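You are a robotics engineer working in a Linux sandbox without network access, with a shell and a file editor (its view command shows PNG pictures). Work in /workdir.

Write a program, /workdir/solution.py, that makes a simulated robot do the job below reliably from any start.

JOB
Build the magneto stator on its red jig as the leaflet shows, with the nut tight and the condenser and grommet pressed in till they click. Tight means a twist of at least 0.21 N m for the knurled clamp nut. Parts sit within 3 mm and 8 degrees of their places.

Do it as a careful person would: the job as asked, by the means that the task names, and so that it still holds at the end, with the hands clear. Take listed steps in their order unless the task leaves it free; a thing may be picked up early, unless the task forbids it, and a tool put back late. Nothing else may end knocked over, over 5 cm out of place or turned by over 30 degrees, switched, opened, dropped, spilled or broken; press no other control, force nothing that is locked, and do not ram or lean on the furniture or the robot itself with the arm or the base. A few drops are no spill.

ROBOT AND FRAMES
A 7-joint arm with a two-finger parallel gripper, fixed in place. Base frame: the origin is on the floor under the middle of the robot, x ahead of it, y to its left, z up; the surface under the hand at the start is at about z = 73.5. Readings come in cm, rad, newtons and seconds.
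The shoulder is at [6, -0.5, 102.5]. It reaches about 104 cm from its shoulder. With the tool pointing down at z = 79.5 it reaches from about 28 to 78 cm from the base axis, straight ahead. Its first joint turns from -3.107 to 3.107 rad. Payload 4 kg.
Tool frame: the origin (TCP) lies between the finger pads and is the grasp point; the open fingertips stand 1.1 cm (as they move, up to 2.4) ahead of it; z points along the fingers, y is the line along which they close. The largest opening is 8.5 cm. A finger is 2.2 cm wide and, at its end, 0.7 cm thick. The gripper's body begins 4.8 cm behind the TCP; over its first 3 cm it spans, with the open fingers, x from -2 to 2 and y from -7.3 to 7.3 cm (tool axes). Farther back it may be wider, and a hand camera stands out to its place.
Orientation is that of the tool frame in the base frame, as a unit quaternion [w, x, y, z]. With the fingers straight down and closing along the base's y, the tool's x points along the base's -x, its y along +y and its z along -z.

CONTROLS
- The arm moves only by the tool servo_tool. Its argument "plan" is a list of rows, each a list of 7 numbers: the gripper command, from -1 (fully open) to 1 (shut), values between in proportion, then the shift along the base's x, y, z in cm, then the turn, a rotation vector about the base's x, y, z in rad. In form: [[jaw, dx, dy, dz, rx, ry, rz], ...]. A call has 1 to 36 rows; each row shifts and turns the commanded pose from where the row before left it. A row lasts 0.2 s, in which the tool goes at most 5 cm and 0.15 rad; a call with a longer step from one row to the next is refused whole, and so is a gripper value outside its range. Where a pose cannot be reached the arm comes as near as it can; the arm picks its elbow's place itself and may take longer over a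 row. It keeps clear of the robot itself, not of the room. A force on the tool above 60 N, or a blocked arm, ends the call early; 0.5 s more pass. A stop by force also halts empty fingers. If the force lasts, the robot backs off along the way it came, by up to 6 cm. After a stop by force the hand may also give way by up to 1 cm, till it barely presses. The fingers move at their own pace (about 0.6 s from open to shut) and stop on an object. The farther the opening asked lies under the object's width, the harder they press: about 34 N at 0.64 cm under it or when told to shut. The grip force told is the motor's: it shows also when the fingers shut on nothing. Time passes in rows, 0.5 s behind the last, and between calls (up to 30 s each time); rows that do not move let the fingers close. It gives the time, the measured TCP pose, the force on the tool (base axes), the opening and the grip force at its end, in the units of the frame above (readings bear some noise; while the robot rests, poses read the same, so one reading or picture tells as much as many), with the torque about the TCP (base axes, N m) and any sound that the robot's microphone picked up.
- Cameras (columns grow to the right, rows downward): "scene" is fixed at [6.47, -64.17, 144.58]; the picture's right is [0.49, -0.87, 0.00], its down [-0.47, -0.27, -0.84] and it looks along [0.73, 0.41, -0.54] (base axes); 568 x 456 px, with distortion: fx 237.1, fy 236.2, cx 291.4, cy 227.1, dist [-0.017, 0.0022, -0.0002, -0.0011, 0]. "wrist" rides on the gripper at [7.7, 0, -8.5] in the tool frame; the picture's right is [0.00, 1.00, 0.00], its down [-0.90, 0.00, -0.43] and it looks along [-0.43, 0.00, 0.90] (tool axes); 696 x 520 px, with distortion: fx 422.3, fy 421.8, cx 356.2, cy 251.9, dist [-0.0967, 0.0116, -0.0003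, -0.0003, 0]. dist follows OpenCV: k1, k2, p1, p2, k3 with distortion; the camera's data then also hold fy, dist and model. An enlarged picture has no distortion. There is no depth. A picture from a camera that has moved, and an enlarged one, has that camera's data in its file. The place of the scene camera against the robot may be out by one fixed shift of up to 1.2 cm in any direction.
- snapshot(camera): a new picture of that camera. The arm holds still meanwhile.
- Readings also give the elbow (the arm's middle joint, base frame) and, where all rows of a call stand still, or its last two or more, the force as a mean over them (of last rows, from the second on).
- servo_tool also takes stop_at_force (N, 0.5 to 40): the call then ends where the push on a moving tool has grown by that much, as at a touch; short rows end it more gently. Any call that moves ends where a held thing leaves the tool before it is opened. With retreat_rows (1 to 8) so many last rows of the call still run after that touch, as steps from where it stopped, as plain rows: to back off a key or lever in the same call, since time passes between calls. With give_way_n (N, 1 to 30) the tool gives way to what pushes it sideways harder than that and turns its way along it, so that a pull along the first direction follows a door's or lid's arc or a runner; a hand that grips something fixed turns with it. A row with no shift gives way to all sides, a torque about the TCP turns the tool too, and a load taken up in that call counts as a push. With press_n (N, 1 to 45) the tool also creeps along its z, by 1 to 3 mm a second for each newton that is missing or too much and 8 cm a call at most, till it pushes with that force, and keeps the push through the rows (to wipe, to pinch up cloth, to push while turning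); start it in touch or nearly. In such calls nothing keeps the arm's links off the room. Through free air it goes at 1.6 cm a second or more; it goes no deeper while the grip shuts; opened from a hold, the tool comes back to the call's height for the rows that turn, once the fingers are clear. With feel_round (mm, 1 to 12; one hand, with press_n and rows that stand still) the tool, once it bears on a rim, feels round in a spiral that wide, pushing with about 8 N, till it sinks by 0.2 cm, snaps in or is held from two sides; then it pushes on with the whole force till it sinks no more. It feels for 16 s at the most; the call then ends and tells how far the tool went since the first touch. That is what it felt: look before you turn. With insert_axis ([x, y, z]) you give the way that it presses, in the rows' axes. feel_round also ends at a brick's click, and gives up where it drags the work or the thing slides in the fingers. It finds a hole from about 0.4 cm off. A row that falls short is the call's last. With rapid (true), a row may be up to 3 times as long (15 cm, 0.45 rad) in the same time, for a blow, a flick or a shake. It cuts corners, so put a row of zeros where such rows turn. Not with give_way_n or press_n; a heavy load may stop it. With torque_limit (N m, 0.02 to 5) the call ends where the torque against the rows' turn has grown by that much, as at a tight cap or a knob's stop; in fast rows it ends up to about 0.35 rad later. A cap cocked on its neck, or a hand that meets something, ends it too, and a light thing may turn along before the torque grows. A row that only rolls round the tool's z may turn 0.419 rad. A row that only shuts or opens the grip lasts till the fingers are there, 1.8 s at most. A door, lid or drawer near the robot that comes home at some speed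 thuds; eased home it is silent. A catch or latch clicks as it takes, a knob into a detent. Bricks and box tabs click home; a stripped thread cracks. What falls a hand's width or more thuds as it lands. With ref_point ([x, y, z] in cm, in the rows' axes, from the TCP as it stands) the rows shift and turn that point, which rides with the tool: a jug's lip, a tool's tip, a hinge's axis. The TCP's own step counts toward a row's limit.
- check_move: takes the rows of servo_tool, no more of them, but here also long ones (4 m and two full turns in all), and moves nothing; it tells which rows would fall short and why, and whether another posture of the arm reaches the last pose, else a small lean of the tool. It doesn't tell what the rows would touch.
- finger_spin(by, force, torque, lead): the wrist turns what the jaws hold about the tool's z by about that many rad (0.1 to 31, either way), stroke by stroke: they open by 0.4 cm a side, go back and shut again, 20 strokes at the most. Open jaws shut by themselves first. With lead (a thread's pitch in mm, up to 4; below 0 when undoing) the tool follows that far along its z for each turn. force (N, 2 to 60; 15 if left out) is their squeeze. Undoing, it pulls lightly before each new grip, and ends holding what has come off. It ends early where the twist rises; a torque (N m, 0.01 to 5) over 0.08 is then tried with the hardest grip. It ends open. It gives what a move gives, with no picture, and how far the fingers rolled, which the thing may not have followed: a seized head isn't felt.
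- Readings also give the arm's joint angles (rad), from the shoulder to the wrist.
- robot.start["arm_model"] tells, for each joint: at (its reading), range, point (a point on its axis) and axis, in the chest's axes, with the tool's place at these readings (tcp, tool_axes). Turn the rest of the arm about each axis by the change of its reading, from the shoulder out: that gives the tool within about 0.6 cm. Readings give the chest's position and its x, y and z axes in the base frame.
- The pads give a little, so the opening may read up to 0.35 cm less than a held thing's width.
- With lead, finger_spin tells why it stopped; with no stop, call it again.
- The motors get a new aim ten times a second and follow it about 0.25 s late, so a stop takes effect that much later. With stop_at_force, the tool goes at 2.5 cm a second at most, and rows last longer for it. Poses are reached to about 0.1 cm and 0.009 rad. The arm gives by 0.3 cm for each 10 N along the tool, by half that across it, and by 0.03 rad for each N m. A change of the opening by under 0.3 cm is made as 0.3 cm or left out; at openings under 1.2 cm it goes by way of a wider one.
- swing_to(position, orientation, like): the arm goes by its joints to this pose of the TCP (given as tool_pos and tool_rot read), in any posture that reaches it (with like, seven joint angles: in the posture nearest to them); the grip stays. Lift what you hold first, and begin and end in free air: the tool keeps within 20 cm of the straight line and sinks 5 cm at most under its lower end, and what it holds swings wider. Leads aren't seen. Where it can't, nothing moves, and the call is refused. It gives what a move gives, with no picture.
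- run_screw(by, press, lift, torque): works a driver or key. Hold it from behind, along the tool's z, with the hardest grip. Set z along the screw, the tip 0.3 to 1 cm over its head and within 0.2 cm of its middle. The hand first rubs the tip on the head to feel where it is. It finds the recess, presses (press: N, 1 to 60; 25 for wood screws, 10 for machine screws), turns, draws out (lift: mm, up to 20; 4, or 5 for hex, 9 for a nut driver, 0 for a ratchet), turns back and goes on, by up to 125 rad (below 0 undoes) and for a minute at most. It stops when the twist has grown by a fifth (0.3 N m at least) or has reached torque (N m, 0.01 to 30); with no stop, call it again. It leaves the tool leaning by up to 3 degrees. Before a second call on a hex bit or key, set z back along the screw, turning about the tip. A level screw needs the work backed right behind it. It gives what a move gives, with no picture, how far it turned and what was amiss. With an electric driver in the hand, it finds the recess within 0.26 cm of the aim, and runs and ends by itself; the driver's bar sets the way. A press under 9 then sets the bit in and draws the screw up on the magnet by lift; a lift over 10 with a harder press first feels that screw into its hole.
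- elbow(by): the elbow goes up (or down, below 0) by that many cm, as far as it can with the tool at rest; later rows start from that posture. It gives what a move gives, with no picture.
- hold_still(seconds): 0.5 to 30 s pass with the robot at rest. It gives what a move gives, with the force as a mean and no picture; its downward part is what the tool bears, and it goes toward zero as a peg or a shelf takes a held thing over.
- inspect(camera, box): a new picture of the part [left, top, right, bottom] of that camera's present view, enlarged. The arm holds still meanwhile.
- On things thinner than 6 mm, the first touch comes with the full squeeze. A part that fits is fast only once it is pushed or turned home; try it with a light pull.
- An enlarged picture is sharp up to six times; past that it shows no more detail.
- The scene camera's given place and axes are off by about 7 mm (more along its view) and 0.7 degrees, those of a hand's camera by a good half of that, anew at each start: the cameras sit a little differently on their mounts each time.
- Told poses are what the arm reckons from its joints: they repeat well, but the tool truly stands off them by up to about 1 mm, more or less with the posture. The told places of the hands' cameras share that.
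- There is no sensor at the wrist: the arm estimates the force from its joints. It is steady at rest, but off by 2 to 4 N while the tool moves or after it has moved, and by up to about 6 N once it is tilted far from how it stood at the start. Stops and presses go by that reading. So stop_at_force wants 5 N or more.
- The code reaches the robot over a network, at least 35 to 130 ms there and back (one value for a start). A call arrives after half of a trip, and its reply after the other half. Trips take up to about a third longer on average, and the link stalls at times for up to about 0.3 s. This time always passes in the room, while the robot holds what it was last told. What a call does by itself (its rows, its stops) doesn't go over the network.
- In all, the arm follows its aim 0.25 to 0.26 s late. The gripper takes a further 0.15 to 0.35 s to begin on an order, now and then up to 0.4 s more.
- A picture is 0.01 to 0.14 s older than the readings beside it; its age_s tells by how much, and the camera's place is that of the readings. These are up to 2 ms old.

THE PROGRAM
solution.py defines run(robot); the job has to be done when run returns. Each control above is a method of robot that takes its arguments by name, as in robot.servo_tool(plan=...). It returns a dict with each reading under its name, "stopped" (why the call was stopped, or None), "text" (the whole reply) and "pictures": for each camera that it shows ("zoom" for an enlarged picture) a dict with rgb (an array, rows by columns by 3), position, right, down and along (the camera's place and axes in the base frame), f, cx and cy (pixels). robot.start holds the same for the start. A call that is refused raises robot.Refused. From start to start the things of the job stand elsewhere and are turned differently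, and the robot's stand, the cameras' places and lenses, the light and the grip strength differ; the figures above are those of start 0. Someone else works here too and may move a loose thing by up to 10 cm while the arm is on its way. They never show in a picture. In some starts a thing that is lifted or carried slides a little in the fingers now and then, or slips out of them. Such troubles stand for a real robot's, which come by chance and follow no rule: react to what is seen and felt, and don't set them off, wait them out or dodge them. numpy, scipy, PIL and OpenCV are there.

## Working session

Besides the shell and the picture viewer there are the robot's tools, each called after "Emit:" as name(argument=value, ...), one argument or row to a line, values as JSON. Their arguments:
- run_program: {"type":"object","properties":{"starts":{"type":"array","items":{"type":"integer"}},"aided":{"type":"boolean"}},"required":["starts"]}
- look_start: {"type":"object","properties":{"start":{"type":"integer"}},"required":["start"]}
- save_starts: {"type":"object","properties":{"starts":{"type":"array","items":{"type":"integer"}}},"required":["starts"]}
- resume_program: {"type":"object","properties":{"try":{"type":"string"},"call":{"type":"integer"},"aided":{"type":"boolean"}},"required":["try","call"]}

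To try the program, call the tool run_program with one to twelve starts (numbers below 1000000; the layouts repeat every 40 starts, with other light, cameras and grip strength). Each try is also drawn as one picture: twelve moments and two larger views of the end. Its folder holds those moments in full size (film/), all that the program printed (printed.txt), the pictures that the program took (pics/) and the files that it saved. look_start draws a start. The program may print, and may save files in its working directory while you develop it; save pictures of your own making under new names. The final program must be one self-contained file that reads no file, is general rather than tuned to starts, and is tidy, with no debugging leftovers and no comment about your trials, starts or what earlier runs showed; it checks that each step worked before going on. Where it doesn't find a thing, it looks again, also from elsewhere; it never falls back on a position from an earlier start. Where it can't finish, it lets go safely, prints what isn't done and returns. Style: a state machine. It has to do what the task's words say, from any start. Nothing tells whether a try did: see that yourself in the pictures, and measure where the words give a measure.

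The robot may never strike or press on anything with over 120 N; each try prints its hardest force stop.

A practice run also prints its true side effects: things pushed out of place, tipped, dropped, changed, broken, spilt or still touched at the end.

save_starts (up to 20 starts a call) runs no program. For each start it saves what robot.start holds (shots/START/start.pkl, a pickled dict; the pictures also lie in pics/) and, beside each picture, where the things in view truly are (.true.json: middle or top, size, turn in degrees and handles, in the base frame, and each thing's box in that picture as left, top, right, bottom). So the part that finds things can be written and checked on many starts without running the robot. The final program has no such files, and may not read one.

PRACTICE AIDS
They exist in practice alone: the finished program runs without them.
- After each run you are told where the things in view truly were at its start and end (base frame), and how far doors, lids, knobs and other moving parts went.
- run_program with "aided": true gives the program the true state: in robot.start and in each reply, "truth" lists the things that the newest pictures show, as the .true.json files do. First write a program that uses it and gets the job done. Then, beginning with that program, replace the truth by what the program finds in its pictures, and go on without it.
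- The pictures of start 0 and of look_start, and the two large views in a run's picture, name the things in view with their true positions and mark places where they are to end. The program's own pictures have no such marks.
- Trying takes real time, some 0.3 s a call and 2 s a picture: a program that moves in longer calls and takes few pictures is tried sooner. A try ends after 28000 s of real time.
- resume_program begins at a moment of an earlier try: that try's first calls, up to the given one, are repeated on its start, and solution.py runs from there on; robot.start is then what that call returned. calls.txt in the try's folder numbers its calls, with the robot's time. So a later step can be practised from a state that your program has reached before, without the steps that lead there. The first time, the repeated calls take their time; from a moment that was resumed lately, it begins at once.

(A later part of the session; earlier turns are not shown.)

Emit:
run_program(
  starts=[42,44,52,54,56,58,61,67,70,75,78,79],
  aided=true,
)

```text
start 42: the program crashed; ended at 86 s after 82 calls; force stops 0; side effects: none; picture: runs/010_start42/film.png
truly, at the start (base frame, cm): stator back plate middle [65.0, 40.5, 75.1], turned -90.0 degrees; six pole core middle [42.3, 39.5, 75.0], turned -101.0 degrees; thick clamp washer middle [51.5, 44.5, 75.5], turned -90.0 degrees; green charge coil middle [43.4, 20.0, 74.3], turned -179.0 degrees; white locking peg middle [43.5, 26.4, 74.6], turned -95.0 degrees; copper lighting coil middle [51.8, 5.7, 75.6], turned 37.0 degrees; white locking peg middle [44.3, 11.1, 74.6], turned -106.0 degrees; copper lighting coil middle [44.5, -5.7, 74.6], turned -180.0 degrees; white locking peg middle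 [44.5, 8.1, 74.6], turned 67.0 degrees; blue battery coil middle [48.3, -8.7, 75.6], turned -123.0 degrees; copper lighting coil middle [70.0, 21.4, 75.6], turned 6.0 degrees; copper lighting coil middle [46.9, -13.5, 75.6], turned 50.0 degrees; yellow terminal block middle [72.0, -1.0, 75.4], turned -177.0 degrees; knurled clamp nut middle [66.5, 12.2, 75.2], turned 95.0 degrees
truly, at the end (base frame, cm): stator back plate middle [65.0, 40.5, 75.1], turned -90.0 degrees; six pole core middle [42.3, 39.5, 75.0], turned -101.0 degrees; thick clamp washer middle [51.5, 44.5, 75.5], turned -90.0 degrees; green charge coil middle [43.4, 20.0, 74.3], turned -179.0 degrees; copper lighting coil middle [51.8, 5.7, 75.6], turned 37.0 degrees; copper lighting coil middle [44.5, -5.7, 74.6], turned -180.0 degrees; blue battery coil middle [48.3, -8.7, 75.6], turned -123.0 degrees; copper lighting coil middle [70.0, 21.4, 75.6], turned 6.0 degrees; white locking peg middle [57.0, -12.7, 75.6], turned 126.0 degrees; copper lighting coil middle [46.9, -13.5, 75.6], turned 50.0 degrees; white locking peg middle [51.6, -15.5, 74.6], turned 74.0 degrees; knurled clamp nut middle [66.5, 12.2, 75.2], turned 95.0 degrees; black cable grommet middle [74.7, -13.6, 74.2], turned 96.0 degrees; yellow patch lead middle [51.4, -31.5, 73.7]; yellow plug middle [60.9, -27.9, 74.1], turned -90.0 degrees; yellow plug middle [60.9, -35.1, 74.1], turned -90.0 degrees
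start 1798465963.039471 2 /workdir/runs/010_start42
[(np.float64(0.7), array([57.5, 16.5])), (np.float64(9.4), array([79.1, 10.5])), (np.float64(14.1), array([51.5,  5.3]))]
white [23.4 23.9 23.6 27.8] [np.float64(0.33), np.float64(0.33), np.float64(0.32), np.float64(0.34)]
jig [58.071 17.048 77.549] [-0.0006 -0.0021  0.0003] mount [ 0.3343  0.0555  0.4532 -0.0034 -0.0011  0.0016] bias [-0.05   0.086  0.02 ]
survey done 52.68677115440369 22
Traceback (most recent call last):
  File "solution.py", line 723, in run
    keep('close',eyes.snap(p+np.random.randn(3)*0.3,max(t['size'])/2+2.3),thing=t)
                                                        ~^^^^^^^^
KeyError: 'size'

start 44: the program ran to its end; ended at 101 s after 105 calls; force stops 0; side effects: none; picture: runs/010_start44/film.png
truly, at the start (base frame, cm): stator back plate middle [65.0, 35.5, 75.1], turned -90.0 degrees; six pole core middle [45.3, 28.0, 75.3], turned 58.0 degrees; thick clamp washer middle [51.5, 39.5, 75.5], turned -90.0 degrees; green charge coil middle [56.7, -2.7, 75.6], turned -81.0 degrees; white locking peg middle [67.4, 10.9, 75.6], turned 88.0 degrees; copper lighting coil middle [41.3, 3.4, 74.6], turned 170.0 degrees; white locking peg middle [48.2, 10.7, 75.6], turned 48.0 degrees; copper lighting coil middle [65.3, -22.5, 74.6], turned -153.0 degrees; white locking peg middle [46.7, 16.6, 75.6], turned 128.0 degrees; blue battery coil middle [47.1, -8.8, 75.6], turned 71.0 degrees; white locking peg middle [70.2, 13.1, 75.6], turned 99.0 degrees; copper lighting coil middle [57.0, -7.5, 75.6], turned -90.0 degrees; white locking peg middle [50.9, -20.3, 74.6], turned 103.0 degrees; copper lighting coil middle [51.0, -9.9, 75.6], turned -13.0 degrees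; white locking peg middle [61.5, -22.1, 74.6], turned 22.0 degrees; black pulse pickup middle [73.0, -7.4, 75.3], turned 159.0 degrees
truly, at the end (base frame, cm): stator back plate middle [65.0, 35.5, 75.1], turned -90.0 degrees; six pole core middle [45.3, 28.0, 75.3], turned 58.0 degrees; thick clamp washer middle [51.5, 39.5, 75.5], turned -90.0 degrees; green charge coil middle [56.7, -2.7, 75.6], turned -81.0 degrees; copper lighting coil middle [41.3, 3.4, 74.6], turned 170.0 degrees; blue battery coil middle [47.1, -8.8, 75.6], turned 71.0 degrees; copper lighting coil middle [57.0, -7.5, 75.6], turned -90.0 degrees; copper lighting coil middle [51.0, -9.9, 75.6], turned -13.0 degrees; black pulse pickup middle [73.0, -7.4, 75.3], turned 159.0 degrees; yellow terminal block middle [70.4, 22.1, 75.4], turned 147.0 degrees; knurled clamp nut middle [42.5, 8.0, 74.2], turned -91.0 degrees; silver condenser middle [66.9, -11.1, 75.3], turned 178.0 degrees; red stator jig middle [58.0, 12.0, 78.6], turned -90.0 degrees; stator parts board middle [60.0, 12.0, 74.8], turned -90.0 degrees; stator leaflet middle [86.4, 14.5, 86.8], turned -88.0 degrees; orange work shirt middle [58.9, 64.5, 78.1], its own corners (two of the hem, then the upper outer ends) [[54.9, 68.5, 73.7], [48.3, 61.0, 73.7], [60.5, 58.5, 73.6], [51.3, 75.1, 73.6]], the middle of its top edge [59.0, 64.7, 73.7], 12% lying open
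start 1798465962.9348602 2 /workdir/runs/010_start44
[(np.float64(1.0), array([58.4, 11.6])), (np.float64(9.5), array([78.7,  9.2])), (np.float64(14.0), array([ 65. , -21.5]))]
white [23.2 23.9 23.3 27.4] [np.float64(0.36), np.float64(0.37), np.float64(0.36), np.float64(0.39)]
jig [58.02  11.943 76.59 ] [-0.0024 -0.001  -0.0018] mount [ 0.3072 -0.61    0.1648  0.0036 -0.0048 -0.0031] bias [-0.07   0.005 -0.   ]
survey done 49.82064080238342 16
end 1798466078.577454 115.64259481430054 16

start 52: the program ran to its end; ended at 107 s after 109 calls; force stops 0; side effects: none; picture: runs/010_start52/film.png
truly, at the start (base frame, cm): stator back plate middle [68.0, 34.9, 75.1], turned 180.0 degrees; six pole core middle [42.7, 29.0, 75.1], turned 20.0 degrees; thick clamp washer middle [51.5, 39.5, 75.5], turned -90.0 degrees; green charge coil middle [67.0, -4.0, 75.6], turned -157.0 degrees; white locking peg middle [67.2, 17.4, 75.6], turned 153.0 degrees; copper lighting coil middle [66.0, 1.6, 75.6], turned -25.0 degrees; white locking peg middle [47.3, -2.2, 75.6], turned -141.0 degrees; copper lighting coil middle [57.2, -22.2, 74.6], turned 15.0 degrees; white locking peg middle [58.4, 2.3, 75.6], turned -64.0 degrees; blue battery coil middle [50.5, -7.1, 75.6], turned -91.0 degrees; copper lighting coil middle [67.9, 12.8, 75.6], turned 38.0 degrees; white locking peg middle [47.9, -10.6, 75.6], turned 91.0 degrees; copper lighting coil middle [64.2, -19.5, 75.6], turned 142.0 degrees; white locking peg middle [72.8, -16.1, 75.6], turned -54.0 degrees; black pulse pickup middle [74.7, 2.8, 74.1], turned -104.0 degrees; yellow terminal block middle [75.3, -10.5, 74.1], turned 75.0 degrees
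truly, at the end (base frame, cm): stator back plate middle [68.0, 34.9, 75.1], turned 180.0 degrees; six pole core middle [42.7, 29.0, 75.1], turned 20.0 degrees; thick clamp washer middle [51.5, 39.5, 75.5], turned -90.0 degrees; green charge coil middle [67.0, -4.0, 75.6], turned -157.0 degrees; white locking peg middle [67.2, 17.4, 75.6], turned 153.0 degrees; copper lighting coil middle [66.0, 1.6, 75.6], turned -25.0 degrees; copper lighting coil middle [57.2, -22.2, 74.6], turned 15.0 degrees; white locking peg middle [58.4, 2.3, 75.6], turned -64.0 degrees; blue battery coil middle [50.5, -7.1, 75.6], turned -91.0 degrees; white locking peg middle [70.7, -5.2, 75.6], turned -172.0 degrees; copper lighting coil middle [67.9, 12.8, 75.6], turned 38.0 degrees; white locking peg middle [47.9, -10.6, 75.6], turned 91.0 degrees; copper lighting coil middle [64.2, -19.5, 75.6], turned 142.0 degrees; white locking peg middle [72.8, -16.1, 75.6], turned -54.0 degrees; black pulse pickup middle [74.7, 2.8, 74.1], turned -104.0 degrees; yellow terminal block middle [75.3, -10.5, 74.1], turned 75.0 degrees
start 1798465974.8166537 2 /workdir/runs/010_start52
[(np.float64(0.8), array([58.2, 11.7])), (np.float64(2.1), array([111.5,  36.7])), (np.float64(9.4), array([78.7,  2. ]))]
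white [26.  23.2 23.8 23.2] [np.float64(0.4), np.float64(0.31), np.float64(0.37), np.float64(0.31)]
jig [57.893 12.024 77.579] [-0.0009  0.0014  0.0012] mount [ 0.576  -0.347   0.2435  0.0019 -0.0047 -0.0015] bias [ 0.113  0.06  -0.005]
survey done 53.32239651679993 17
end 1798466094.813699 119.99704599380493 17

start 54: the program ran to its end; ended at 102 s after 103 calls; force stops 0; side effects: none; picture: runs/010_start54/film.png
truly, at the start (base frame, cm): stator back plate middle [70.0, 25.5, 75.1], turned -90.0 degrees; six pole core middle [53.7, 16.5, 75.5], turned -92.0 degrees; thick clamp washer middle [56.5, 29.5, 75.5], turned -90.0 degrees; green charge coil middle [54.5, -13.8, 75.6], turned 128.0 degrees; white locking peg middle [71.5, 6.5, 75.6], turned -22.0 degrees; copper lighting coil middle [47.5, -5.2, 74.6], turned 99.0 degrees; white locking peg middle [50.2, -2.0, 74.6], turned 65.0 degrees; copper lighting coil middle [63.7, -29.9, 75.6], turned 170.0 degrees; white locking peg middle [42.7, -9.5, 74.6], turned 136.0 degrees; blue battery coil middle [57.7, -25.0, 75.6], turned 44.0 degrees; white locking peg middle [77.3, -16.4, 75.6], turned -39.0 degrees; copper lighting coil middle [73.7, -8.3, 75.6], turned 166.0 degrees; white locking peg middle [75.3, -25.1, 75.6], turned -142.0 degrees; copper lighting coil middle [59.3, -32.2, 74.6], turned 12.0 degrees; white locking peg middle [85.6, -28.7, 74.6], turned 95.0 degrees; black pulse pickup middle [72.7, -15.9, 75.3], turned -179.0 degrees
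truly, at the end (base frame, cm): stator back plate middle [70.0, 25.5, 75.1], turned -90.0 degrees; six pole core middle [53.7, 16.5, 75.5], turned -92.0 degrees; thick clamp washer middle [56.5, 29.5, 75.5], turned -90.0 degrees; green charge coil middle [54.5, -13.8, 75.6], turned 128.0 degrees; copper lighting coil middle [47.5, -5.2, 74.6], turned 99.0 degrees; copper lighting coil middle [63.7, -29.9, 75.6], turned 170.0 degrees; blue battery coil middle [57.7, -25.0, 75.6], turned 44.0 degrees; white locking peg middle [77.3, -16.4, 75.6], turned -39.0 degrees; copper lighting coil middle [73.7, -8.3, 75.6], turned 166.0 degrees; white locking peg middle [75.3, -25.1, 75.6], turned -142.0 degrees; copper lighting coil middle [59.3, -32.2, 74.6], turned 12.0 degrees; black pulse pickup middle [72.7, -15.9, 75.3], turned -179.0 degrees; yellow terminal block middle [79.4, -11.3, 75.0], turned 137.0 degrees; knurled clamp nut middle [66.9, 12.2, 75.2], turned -160.0 degrees; silver condenser middle [74.5, -21.0, 76.0], turned -90.0 degrees; black cable grommet middle [52.6, -20.1, 75.3], turned 158.0 degrees
start 1798465964.2474296 2 /workdir/runs/010_start54
[(np.float64(1.1), array([62.3,  2.1])), (np.float64(9.6), array([83.4,  2.4])), (np.float64(14.0), array([ 58.6, -30.5]))]
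white [23.3 23.4 23.4 26.9] [np.float64(0.42), np.float64(0.39), np.float64(0.42), np.float64(0.41)]
jig [62.932  1.981 77.533] [-0.0002  0.0023 -0.0003] mount [-2.697e-01  2.847e-01 -4.815e-01 -7.000e-04 -2.000e-04  2.000e-03] bias [ 0.02 -0.07  0.03]
survey done 51.744224071502686 16
no view {'name': 'white locking peg', 'centre': [85.6, -28.7, 74.6], 'size': [1.2, 1.2, 2.2], 'yaw': 95.0, 'tilt': 180, 'foot_top_z': [73.5, 75.7]}
end 1798466080.3481672 116.10073852539062 16

start 56: the program ran to its end; ended at 108 s after 105 calls; force stops 0; side effects: none; picture: runs/010_start56/film.png
truly, at the start (base frame, cm): stator back plate middle [65.1, 15.4, 75.1], turned -167.0 degrees; six pole core middle [44.4, 12.4, 75.2], turned -165.0 degrees; thick clamp washer middle [51.5, 24.5, 75.5], turned -90.0 degrees; green charge coil middle [52.7, -13.9, 75.6], turned -34.0 degrees; white locking peg middle [46.2, -9.9, 74.6], turned -34.0 degrees; copper lighting coil middle [47.9, -4.1, 75.6], turned 173.0 degrees; white locking peg middle [45.6, -15.2, 74.6], turned -45.0 degrees; copper lighting coil middle [58.7, -33.7, 75.6], turned -148.0 degrees; white locking peg middle [47.5, -0.6, 75.6], turned -24.0 degrees; blue battery coil middle [66.1, -34.8, 75.6], turned 52.0 degrees; white locking peg middle [58.0, -26.1, 75.6], turned -157.0 degrees; copper lighting coil middle [57.0, -22.5, 75.6], turned -90.0 degrees; white locking peg middle [73.0, -31.9, 75.6], turned 81.0 degrees; copper lighting coil middle [43.9, -24.4, 74.3], turned 6.0 degrees; white locking peg middle [46.4, -35.7, 74.6], turned -152.0 degrees; black pulse pickup middle [69.6, -11.0, 75.3], turned -22.0 degrees
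truly, at the end (base frame, cm): stator back plate middle [65.1, 15.4, 75.1], turned -167.0 degrees; six pole core middle [44.4, 12.4, 75.2], turned -165.0 degrees; thick clamp washer middle [51.5, 24.5, 75.5], turned -90.0 degrees; green charge coil middle [52.7, -13.9, 75.6], turned -34.0 degrees; copper lighting coil middle [47.9, -4.1, 75.6], turned 173.0 degrees; copper lighting coil middle [58.7, -33.7, 75.6], turned -148.0 degrees; blue battery coil middle [66.1, -34.8, 75.6], turned 52.0 degrees; copper lighting coil middle [57.0, -22.5, 75.6], turned -90.0 degrees; copper lighting coil middle [43.9, -24.4, 74.3], turned 6.0 degrees; white locking peg middle [46.4, -35.7, 74.6], turned -152.0 degrees; black pulse pickup middle [69.6, -11.0, 75.3], turned -22.0 degrees; yellow terminal block middle [75.0, -23.2, 74.1], turned 92.0 degrees; knurled clamp nut middle [43.5, -3.1, 74.2], turned 157.0 degrees; silver condenser middle [65.3, -23.9, 75.3], turned 163.0 degrees; black cable grommet middle [50.3, -22.8, 75.3], turned -15.0 degrees; red stator jig middle [58.0, -3.0, 78.6], turned -90.0 degrees
start 1798465990.0716586 2 /workdir/runs/010_start56
[(np.float64(1.0), array([57.8, -2.6])), (np.float64(1.7), array([115.8,  16.4])), (np.float64(11.5), array([ 79.6, -10.2]))]
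white [22.8 23.  23.  25.6] [np.float64(0.33), np.float64(0.3), np.float64(0.33), np.float64(0.32)]
jig [58.025 -2.968 77.515] [-0.0001 -0.0001 -0.0002] mount [-0.4301  0.2522  0.284   0.0076  0.0013 -0.0029] bias [ 0.07 -0.02  0.02]
survey done 53.233891248703 16
end 1798466106.4755461 116.40388822555542 16

start 58: the program ran to its end; ended at 92 s after 104 calls; force stops 0; side effects: none; picture: runs/010_start58/film.png
truly, at the start (base frame, cm): stator back plate middle [67.4, 34.0, 75.1], turned 177.0 degrees; six pole core middle [50.0, 26.1, 75.3], turned 176.0 degrees; thick clamp washer middle [56.5, 39.5, 75.5], turned -90.0 degrees; green charge coil middle [51.9, 8.4, 75.6], turned -121.0 degrees; white locking peg middle [46.4, -3.3, 74.6], turned 135.0 degrees; copper lighting coil middle [49.4, -1.5, 74.3], turned 137.0 degrees; white locking peg middle [55.2, 2.7, 75.6], turned 19.0 degrees; copper lighting coil middle [73.5, -22.1, 74.6], turned -55.0 degrees; white locking peg middle [54.3, 16.2, 75.6], turned 40.0 degrees; blue battery coil middle [60.5, -11.0, 75.6], turned -133.0 degrees; white locking peg middle [73.2, -8.2, 75.6], turned 76.0 degrees; copper lighting coil middle [72.8, -4.2, 75.6], turned -176.0 degrees; white locking peg middle [56.6, -18.4, 75.6], turned 115.0 degrees; copper lighting coil middle [52.3, -17.8, 75.6], turned -161.0 degrees; white locking peg middle [73.1, -14.0, 75.6], turned -88.0 degrees; black pulse pickup middle [77.6, 13.7, 75.3], turned 149.0 degrees
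truly, at the end (base frame, cm): stator back plate middle [67.4, 34.0, 75.1], turned 177.0 degrees; six pole core middle [50.0, 26.1, 75.3], turned 176.0 degrees; thick clamp washer middle [56.5, 39.5, 75.5], turned -90.0 degrees; green charge coil middle [51.9, 8.4, 75.6], turned -121.0 degrees; copper lighting coil middle [49.4, -1.5, 74.3], turned 137.0 degrees; white locking peg middle [55.2, 2.7, 75.6], turned 19.0 degrees; copper lighting coil middle [73.5, -22.1, 74.6], turned -55.0 degrees; white locking peg middle [54.3, 16.2, 75.6], turned 40.0 degrees; blue battery coil middle [60.5, -11.0, 75.6], turned -133.0 degrees; white locking peg middle [73.2, -8.2, 75.6], turned 76.0 degrees; copper lighting coil middle [72.8, -4.2, 75.6], turned -176.0 degrees; copper lighting coil middle [52.3, -17.8, 75.6], turned -161.0 degrees; black pulse pickup middle [77.6, 13.7, 75.3], turned 149.0 degrees; yellow terminal block middle [73.1, 7.4, 75.4], turned -65.0 degrees; knurled clamp nut middle [68.3, 20.8, 75.2], turned -173.0 degrees; silver condenser middle [77.9, -8.7, 75.3], turned -20.0 degrees
start 1798465976.4336603 2 /workdir/runs/010_start58
[(np.float64(0.6), array([63. , 11.9])), (np.float64(9.0), array([84.5,  7.3])), (np.float64(14.2), array([73.1, -4.1]))]
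white [27.4 22.5 23.  22.5] [np.float64(0.49), np.float64(0.45), np.float64(0.46), np.float64(0.45)]
jig [62.93  12.104 77.517] [-0.0005  0.      0.0015] mount [ 0.2197 -0.0416 -0.1669  0.0055 -0.002  -0.0007] bias [ 0.08  -0.065  0.02 ]
survey done 47.076677322387695 16
end 1798466086.7299163 110.29625654220581 16

start 61: the program ran to its end; ended at 110 s after 105 calls; force stops 0; side effects: none; picture: runs/010_start61/film.png
truly, at the start (base frame, cm): stator back plate middle [65.0, 40.5, 75.1], turned -90.0 degrees; six pole core middle [41.3, 32.5, 75.0], turned -180.0 degrees; thick clamp washer middle [51.5, 44.5, 75.5], turned -90.0 degrees; green charge coil middle [66.2, 16.7, 75.6], turned 6.0 degrees; white locking peg middle [37.6, 23.3, 74.1], turned 56.0 degrees; copper lighting coil middle [54.6, 0.3, 75.6], turned 156.0 degrees; white locking peg middle [41.8, 15.3, 74.6], turned 55.0 degrees; copper lighting coil middle [44.7, -9.6, 74.6], turned -168.0 degrees; white locking peg middle [65.8, 3.2, 75.6], turned 16.0 degrees; blue battery coil middle [50.9, -17.1, 74.6], turned -55.0 degrees; white locking peg middle [69.1, 2.5, 75.6], turned 22.0 degrees; copper lighting coil middle [67.8, 12.1, 75.6], turned -74.0 degrees; white locking peg middle [75.4, -7.9, 74.6], turned -45.0 degrees; copper lighting coil middle [48.7, -8.9, 75.6], turned -113.0 degrees; white locking peg middle [66.1, -8.8, 75.6], turned 175.0 degrees; black pulse pickup middle [73.4, 11.2, 75.3], turned 13.0 degrees
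truly, at the end (base frame, cm): stator back plate middle [65.0, 40.5, 75.1], turned -90.0 degrees; six pole core middle [41.3, 32.5, 75.0], turned -180.0 degrees; thick clamp washer middle [51.5, 44.5, 75.5], turned -90.0 degrees; green charge coil middle [66.2, 16.7, 75.6], turned 6.0 degrees; white locking peg middle [37.6, 23.3, 74.1], turned 56.0 degrees; copper lighting coil middle [54.6, 0.3, 75.6], turned 156.0 degrees; white locking peg middle [41.8, 15.3, 74.6], turned 55.0 degrees; copper lighting coil middle [44.7, -9.6, 74.6], turned -168.0 degrees; white locking peg middle [65.8, 3.2, 75.6], turned 16.0 degrees; blue battery coil middle [50.9, -17.1, 74.6], turned -55.0 degrees; white locking peg middle [69.1, 2.5, 75.6], turned 22.0 degrees; copper lighting coil middle [67.8, 12.1, 75.6], turned -74.0 degrees; white locking peg middle [75.4, -7.9, 74.6], turned -45.0 degrees; copper lighting coil middle [48.7, -8.9, 75.6], turned -113.0 degrees; white locking peg middle [66.1, -8.8, 75.6], turned 175.0 degrees; black pulse pickup middle [73.4, 11.2, 75.3], turned 13.0 degrees
start 1798465975.8775637 2 /workdir/runs/010_start61
[(np.float64(1.1), array([58. , 16.2])), (np.float64(13.7), array([78.1,  9.1])), (np.float64(14.2), array([67.6, 11.5]))]
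white [22.4 22.6 22.4 27.1] [np.float64(0.62), np.float64(0.67), np.float64(0.62), np.float64(0.71)]
jig [58.013 16.976 76.768] [-0.0007 -0.0014 -0.0023] mount [-1.129e-01 -2.350e-02  4.308e-01  7.100e-03  8.000e-03  1.000e-04] bias [-0.06 -0.01 -0.02]
survey done 55.72440266609192 16
end 1798466095.1684818 119.29091882705688 16

start 67: the program ran to its end; ended at 107 s after 105 calls; force stops 0; side effects: none; picture: runs/010_start67/film.png
truly, at the start (base frame, cm): stator back plate middle [65.0, 0.5, 75.1], turned -90.0 degrees; six pole core middle [47.2, -7.2, 75.5], turned 77.0 degrees; thick clamp washer middle [51.5, 4.5, 75.5], turned -90.0 degrees; green charge coil middle [49.1, -18.1, 75.6], turned -154.0 degrees; white locking peg middle [41.9, -22.7, 74.6], turned -170.0 degrees; copper lighting coil middle [44.9, -17.3, 74.6], turned 69.0 degrees; white locking peg middle [51.5, -33.2, 75.6], turned 179.0 degrees; copper lighting coil middle [49.1, -44.3, 75.6], turned 171.0 degrees; white locking peg middle [63.4, -31.3, 75.6], turned -6.0 degrees; blue battery coil middle [50.7, -53.8, 75.6], turned -25.0 degrees; white locking peg middle [76.1, -32.1, 74.1], turned -57.0 degrees; copper lighting coil middle [59.2, -44.3, 75.6], turned -136.0 degrees; white locking peg middle [50.4, -48.9, 75.6], turned -102.0 degrees; copper lighting coil middle [60.5, -56.1, 74.6], turned -90.0 degrees; white locking peg middle [56.5, -54.2, 75.6], turned 55.0 degrees; black pulse pickup middle [71.7, -20.8, 75.3], turned -72.0 degrees
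truly, at the end (base frame, cm): stator back plate middle [65.0, 0.5, 75.1], turned -90.0 degrees; six pole core middle [47.2, -7.2, 75.5], turned 77.0 degrees; thick clamp washer middle [51.5, 4.5, 75.5], turned -90.0 degrees; green charge coil middle [49.1, -18.1, 75.6], turned -154.0 degrees; white locking peg middle [41.9, -22.7, 74.6], turned -170.0 degrees; copper lighting coil middle [44.9, -17.3, 74.6], turned 69.0 degrees; white locking peg middle [51.5, -33.2, 75.6], turned 179.0 degrees; copper lighting coil middle [49.1, -44.3, 75.6], turned 171.0 degrees; white locking peg middle [63.4, -31.3, 75.6], turned -6.0 degrees; blue battery coil middle [50.7, -53.8, 75.6], turned -25.0 degrees; white locking peg middle [76.1, -32.1, 74.1], turned -57.0 degrees; copper lighting coil middle [59.2, -44.3, 75.6], turned -136.0 degrees; white locking peg middle [50.4, -48.9, 75.6], turned -102.0 degrees; copper lighting coil middle [60.5, -56.1, 74.6], turned -90.0 degrees; white locking peg middle [56.5, -54.2, 75.6], turned 55.0 degrees; black pulse pickup middle [71.7, -20.8, 75.3], turned -72.0 degrees
start 1798465964.8929868 2 /workdir/runs/010_start67
[(np.float64(0.7), array([ 58.1, -23.1])), (np.float64(1.6), array([114.5, -10.7])), (np.float64(9.5), array([53.6, 30.6]))]
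white [27.5 22.8 22.9 22.7] [np.float64(0.59), np.float64(0.54), np.float64(0.57), np.float64(0.54)]
jig [ 57.944 -23.059  77.515] [ 0.0002 -0.0001 -0.0007] mount [ 0.1619 -0.0441  0.3248  0.0067 -0.0019  0.0023] bias [ 0.097 -0.055  0.015]
survey done 50.41844701766968 16
end 1798466087.0545206 122.16153454780579 16

start 70: the program ran to its end; ended at 100 s after 104 calls; force stops 0; side effects: none; picture: runs/010_start70/film.png
truly, at the start (base frame, cm): stator back plate middle [70.0, 25.5, 75.1], turned -90.0 degrees; six pole core middle [57.8, 16.0, 75.5], turned -90.0 degrees; thick clamp washer middle [56.5, 29.5, 75.5], turned -90.0 degrees; green charge coil middle [49.9, 7.2, 74.6], turned 140.0 degrees; white locking peg middle [53.5, -13.5, 75.6], turned 16.0 degrees; copper lighting coil middle [70.1, -15.8, 75.6], turned -176.0 degrees; white locking peg middle [54.8, 3.4, 75.6], turned -120.0 degrees; copper lighting coil middle [57.0, -33.3, 74.3], turned -5.0 degrees; white locking peg middle [51.9, -9.9, 75.6], turned 132.0 degrees; blue battery coil middle [68.8, -32.5, 74.3], turned 13.0 degrees; white locking peg middle [73.1, -2.3, 75.6], turned 11.0 degrees; copper lighting coil middle [76.2, 5.0, 75.6], turned -168.0 degrees; white locking peg middle [64.1, -29.3, 75.6], turned -7.0 degrees; copper lighting coil middle [75.5, -31.9, 74.3], turned -112.0 degrees; white locking peg middle [51.8, -26.0, 75.6], turned 162.0 degrees; black pulse pickup middle [78.4, 14.9, 75.3], turned -66.0 degrees
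truly, at the end (base frame, cm): stator back plate middle [70.0, 25.5, 75.1], turned -90.0 degrees; six pole core middle [57.8, 16.0, 75.5], turned -90.0 degrees; thick clamp washer middle [56.5, 29.5, 75.5], turned -90.0 degrees; green charge coil middle [49.9, 7.2, 74.6], turned 140.0 degrees; white locking peg middle [53.5, -13.5, 75.6], turned 16.0 degrees; copper lighting coil middle [70.1, -15.8, 75.6], turned -176.0 degrees; white locking peg middle [54.8, 3.4, 75.6], turned -120.0 degrees; copper lighting coil middle [57.0, -33.3, 74.3], turned -5.0 degrees; white locking peg middle [51.9, -9.9, 75.6], turned 132.0 degrees; blue battery coil middle [68.8, -32.5, 74.3], turned 13.0 degrees; white locking peg middle [73.1, -2.3, 75.6], turned 11.0 degrees; copper lighting coil middle [76.2, 5.0, 75.6], turned -168.0 degrees; white locking peg middle [64.1, -29.3, 75.6], turned -7.0 degrees; copper lighting coil middle [75.5, -31.9, 74.3], turned -112.0 degrees; white locking peg middle [51.8, -26.0, 75.6], turned 162.0 degrees; black pulse pickup middle [78.4, 14.9, 75.3], turned -66.0 degrees
start 1798465991.7653954 2 /workdir/runs/010_start70
[(np.float64(0.8), array([62.2,  1.3])), (np.float64(6.7), array([115.1,  27.2])), (np.float64(9.5), array([67.7, 45.1]))]
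white [23.8 24.9 23.9 26. ] [np.float64(0.39), np.float64(0.43), np.float64(0.4), np.float64(0.46)]
jig [62.422  1.76  77.527] [-0.0016 -0.0056 -0.003 ] mount [ 0.046  -0.2848  0.5529 -0.0087  0.0062  0.0026] bias [-0.09   0.053 -0.01 ]
survey done 50.06741166114807 16
end 1798466103.0982275 111.33283257484436 16

start 75: the program ran to its end; ended at 91 s after 105 calls; force stops 0; side effects: none; picture: runs/010_start75/film.png
truly, at the start (base frame, cm): stator back plate middle [65.0, 30.5, 75.1], turned -90.0 degrees; six pole core middle [52.8, 21.0, 75.5], turned -90.0 degrees; thick clamp washer middle [51.5, 34.5, 75.5], turned -90.0 degrees; green charge coil middle [43.0, 18.0, 74.6], turned -83.0 degrees; white locking peg middle [43.6, 5.7, 74.6], turned 155.0 degrees; copper lighting coil middle [43.8, 10.0, 74.9], turned 94.0 degrees; white locking peg middle [44.1, -2.6, 74.6], turned -55.0 degrees; copper lighting coil middle [57.5, -26.7, 74.3], turned -80.0 degrees; white locking peg middle [47.4, 2.6, 75.6], turned 8.0 degrees; blue battery coil middle [47.1, -22.0, 75.6], turned 171.0 degrees; white locking peg middle [70.9, 4.2, 75.6], turned 46.0 degrees; copper lighting coil middle [69.4, 14.0, 75.6], turned -88.0 degrees; white locking peg middle [51.1, -16.2, 75.6], turned -156.0 degrees; copper lighting coil middle [55.6, -12.0, 75.6], turned -119.0 degrees; white locking peg middle [64.8, -26.7, 74.6], turned -118.0 degrees; black pulse pickup middle [72.7, -2.2, 75.3], turned 77.0 degrees
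truly, at the end (base frame, cm): stator back plate middle [65.0, 30.5, 75.1], turned -90.0 degrees; six pole core middle [52.8, 21.0, 75.5], turned -90.0 degrees; thick clamp washer middle [51.5, 34.5, 75.5], turned -90.0 degrees; green charge coil middle [43.0, 18.0, 74.6], turned -83.0 degrees; copper lighting coil middle [43.8, 10.0, 74.9], turned 94.0 degrees; copper lighting coil middle [57.5, -26.7, 74.3], turned -80.0 degrees; blue battery coil middle [47.1, -22.0, 75.6], turned 171.0 degrees; copper lighting coil middle [69.4, 14.0, 75.6], turned -88.0 degrees; copper lighting coil middle [55.6, -12.0, 75.6], turned -119.0 degrees; black pulse pickup middle [72.7, -2.2, 75.3], turned 77.0 degrees; yellow terminal block middle [71.2, 20.1, 75.4], turned 69.0 degrees; knurled clamp nut middle [63.1, 16.8, 75.2], turned 32.0 degrees; silver condenser middle [69.4, 9.0, 75.3], turned 173.0 degrees; red stator jig middle [58.0, 7.0, 78.6], turned -90.0 degrees; stator parts board middle [60.0, 7.0, 74.8], turned -90.0 degrees; stator leaflet middle [86.1, 6.7, 86.8], turned -90.0 degrees
start 1798465990.0791037 2 /workdir/runs/010_start75
[(np.float64(1.5), array([57.8,  6.6])), (np.float64(6.6), array([109.3,  33.2])), (np.float64(10.6), array([111.2,  40.6]))]
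white [22.9 23.8 23.1 27.7] [np.float64(0.55), np.float64(0.58), np.float64(0.56), np.float64(0.61)]
jig [57.954  6.913 77.46 ] [-0.0025 -0.0016 -0.0006] mount [-0.0911  0.1274 -0.43    0.003  -0.0011  0.0032] bias [0.047 0.096 0.005]
survey done 49.427396059036255 16
end 1798466098.757018 108.67791509628296 16

start 78: the program ran to its end; ended at 102 s after 105 calls; force stops 0; side effects: none; picture: runs/010_start78/film.png
truly, at the start (base frame, cm): stator back plate middle [70.9, 21.5, 75.1], turned 0.0 degrees; six pole core middle [53.5, 19.4, 75.5], turned -124.0 degrees; thick clamp washer middle [56.5, 29.5, 75.5], turned -90.0 degrees; green charge coil middle [46.2, -10.0, 74.6], turned -54.0 degrees; white locking peg middle [61.1, -16.6, 75.6], turned -120.0 degrees; copper lighting coil middle [48.8, 4.1, 74.3], turned -177.0 degrees; white locking peg middle [50.8, -4.6, 74.6], turned -60.0 degrees; copper lighting coil middle [56.5, -20.8, 75.6], turned 22.0 degrees; white locking peg middle [57.4, -9.1, 75.6], turned 158.0 degrees; blue battery coil middle [68.5, -31.6, 74.3], turned -9.0 degrees; white locking peg middle [74.8, -12.5, 75.6], turned -112.0 degrees; copper lighting coil middle [78.2, -8.6, 75.6], turned -165.0 degrees; white locking peg middle [66.3, -31.8, 74.6], turned 56.0 degrees; copper lighting coil middle [61.1, -22.0, 75.6], turned -121.0 degrees; white locking peg middle [61.6, -29.5, 75.6], turned -25.0 degrees; black pulse pickup middle [73.3, 5.8, 75.3], turned -174.0 degrees
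truly, at the end (base frame, cm): stator back plate middle [70.9, 21.5, 75.1], turned 0.0 degrees; six pole core middle [53.5, 19.4, 75.5], turned -124.0 degrees; thick clamp washer middle [56.5, 29.5, 75.5], turned -90.0 degrees; green charge coil middle [46.2, -10.0, 74.6], turned -54.0 degrees; white locking peg middle [61.1, -16.6, 75.6], turned -120.0 degrees; copper lighting coil middle [48.8, 4.1, 74.3], turned -177.0 degrees; white locking peg middle [50.8, -4.6, 74.6], turned -60.0 degrees; copper lighting coil middle [56.5, -20.8, 75.6], turned 22.0 degrees; white locking peg middle [57.4, -9.1, 75.6], turned 158.0 degrees; blue battery coil middle [68.5, -31.6, 74.3], turned -9.0 degrees; white locking peg middle [74.8, -12.5, 75.6], turned -112.0 degrees; copper lighting coil middle [78.2, -8.6, 75.6], turned -165.0 degrees; white locking peg middle [66.3, -31.8, 74.6], turned 56.0 degrees; copper lighting coil middle [61.1, -22.0, 75.6], turned -121.0 degrees; white locking peg middle [61.6, -29.5, 75.6], turned -25.0 degrees; black pulse pickup middle [73.3, 5.8, 75.3], turned -174.0 degrees
start 1798465973.7918906 2 /workdir/runs/010_start78
[(np.float64(1.3), array([63. ,  1.3])), (np.float64(10.9), array([83.8,  0.5])), (np.float64(13.4), array([66. , 44.5]))]
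white [23.1 23.3 23.1 25.4] [np.float64(0.29), np.float64(0.29), np.float64(0.29), np.float64(0.31)]
jig [62.965  1.959 77.545] [-0.0012 -0.0005  0.0004] mount [ 0.2916  0.1744 -0.7979  0.0074  0.0062  0.0025] bias [ 0.09 -0.04  0.  ]
survey done 52.47529673576355 16
end 1798466090.2800815 116.48819136619568 16

start 79: the program ran to its end; ended at 104 s after 105 calls; force stops 0; side effects: none; picture: runs/010_start79/film.png
truly, at the start (base frame, cm): stator back plate middle [65.0, 35.5, 75.1], turned -90.0 degrees; six pole core middle [52.8, 26.0, 75.5], turned -90.0 degrees; thick clamp washer middle [51.5, 39.5, 75.5], turned -90.0 degrees; green charge coil middle [41.7, -5.0, 74.6], turned -65.0 degrees; white locking peg middle [48.1, 17.1, 75.6], turned 116.0 degrees; copper lighting coil middle [49.3, -4.4, 75.6], turned -69.0 degrees; white locking peg middle [53.4, 1.8, 75.6], turned -7.0 degrees; copper lighting coil middle [68.6, -23.2, 74.3], turned 131.0 degrees; white locking peg middle [65.9, -3.1, 75.6], turned -143.0 degrees; blue battery coil middle [60.6, -21.7, 74.6], turned -28.0 degrees; white locking peg middle [72.5, -9.7, 75.6], turned -21.0 degrees; copper lighting coil middle [57.0, -7.5, 75.6], turned -90.0 degrees; white locking peg middle [71.7, -15.5, 75.6], turned -137.0 degrees; copper lighting coil middle [44.6, -16.2, 74.6], turned 107.0 degrees; white locking peg middle [55.7, -17.8, 75.6], turned -105.0 degrees; black pulse pickup middle [75.5, 20.2, 74.1], turned 87.0 degrees
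truly, at the end (base frame, cm): stator back plate middle [65.0, 35.5, 75.1], turned -90.0 degrees; six pole core middle [52.8, 26.0, 75.5], turned -90.0 degrees; thick clamp washer middle [51.5, 39.5, 75.5], turned -90.0 degrees; green charge coil middle [41.7, -5.0, 74.6], turned -65.0 degrees; white locking peg middle [48.1, 17.1, 75.6], turned 116.0 degrees; copper lighting coil middle [49.3, -4.4, 75.6], turned -69.0 degrees; copper lighting coil middle [68.6, -23.2, 74.3], turned 131.0 degrees; white locking peg middle [65.9, -3.1, 75.6], turned -143.0 degrees; blue battery coil middle [60.6, -21.7, 74.6], turned -28.0 degrees; white locking peg middle [72.5, -9.7, 75.6], turned -21.0 degrees; copper lighting coil middle [57.0, -7.5, 75.6], turned -90.0 degrees; white locking peg middle [71.7, -15.5, 75.6], turned -137.0 degrees; copper lighting coil middle [44.6, -16.2, 74.6], turned 107.0 degrees; white locking peg middle [55.7, -17.8, 75.6], turned -105.0 degrees; black pulse pickup middle [75.5, 20.2, 74.1], turned 87.0 degrees; yellow terminal block middle [68.1, 5.7, 75.4], turned 115.0 degrees
start 1798465991.8840034 2 /workdir/runs/010_start79
[(np.float64(0.8), array([58.1, 11.6])), (np.float64(10.8), array([112.4,  43.8])), (np.float64(11.0), array([79.3, 10. ]))]
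white [23.  23.4 23.1 27.4] [np.float64(0.44), np.float64(0.46), np.float64(0.44), np.float64(0.48)]
jig [57.977 12.021 76.721] [-0.0019 -0.0008  0.001 ] mount [ 0.0572 -0.1831  1.0303  0.0088  0.0069 -0.0068] bias [0.04 0.1  0.  ]
survey done 54.07186698913574 16
end 1798466106.8020263 114.91802334785461 16
```

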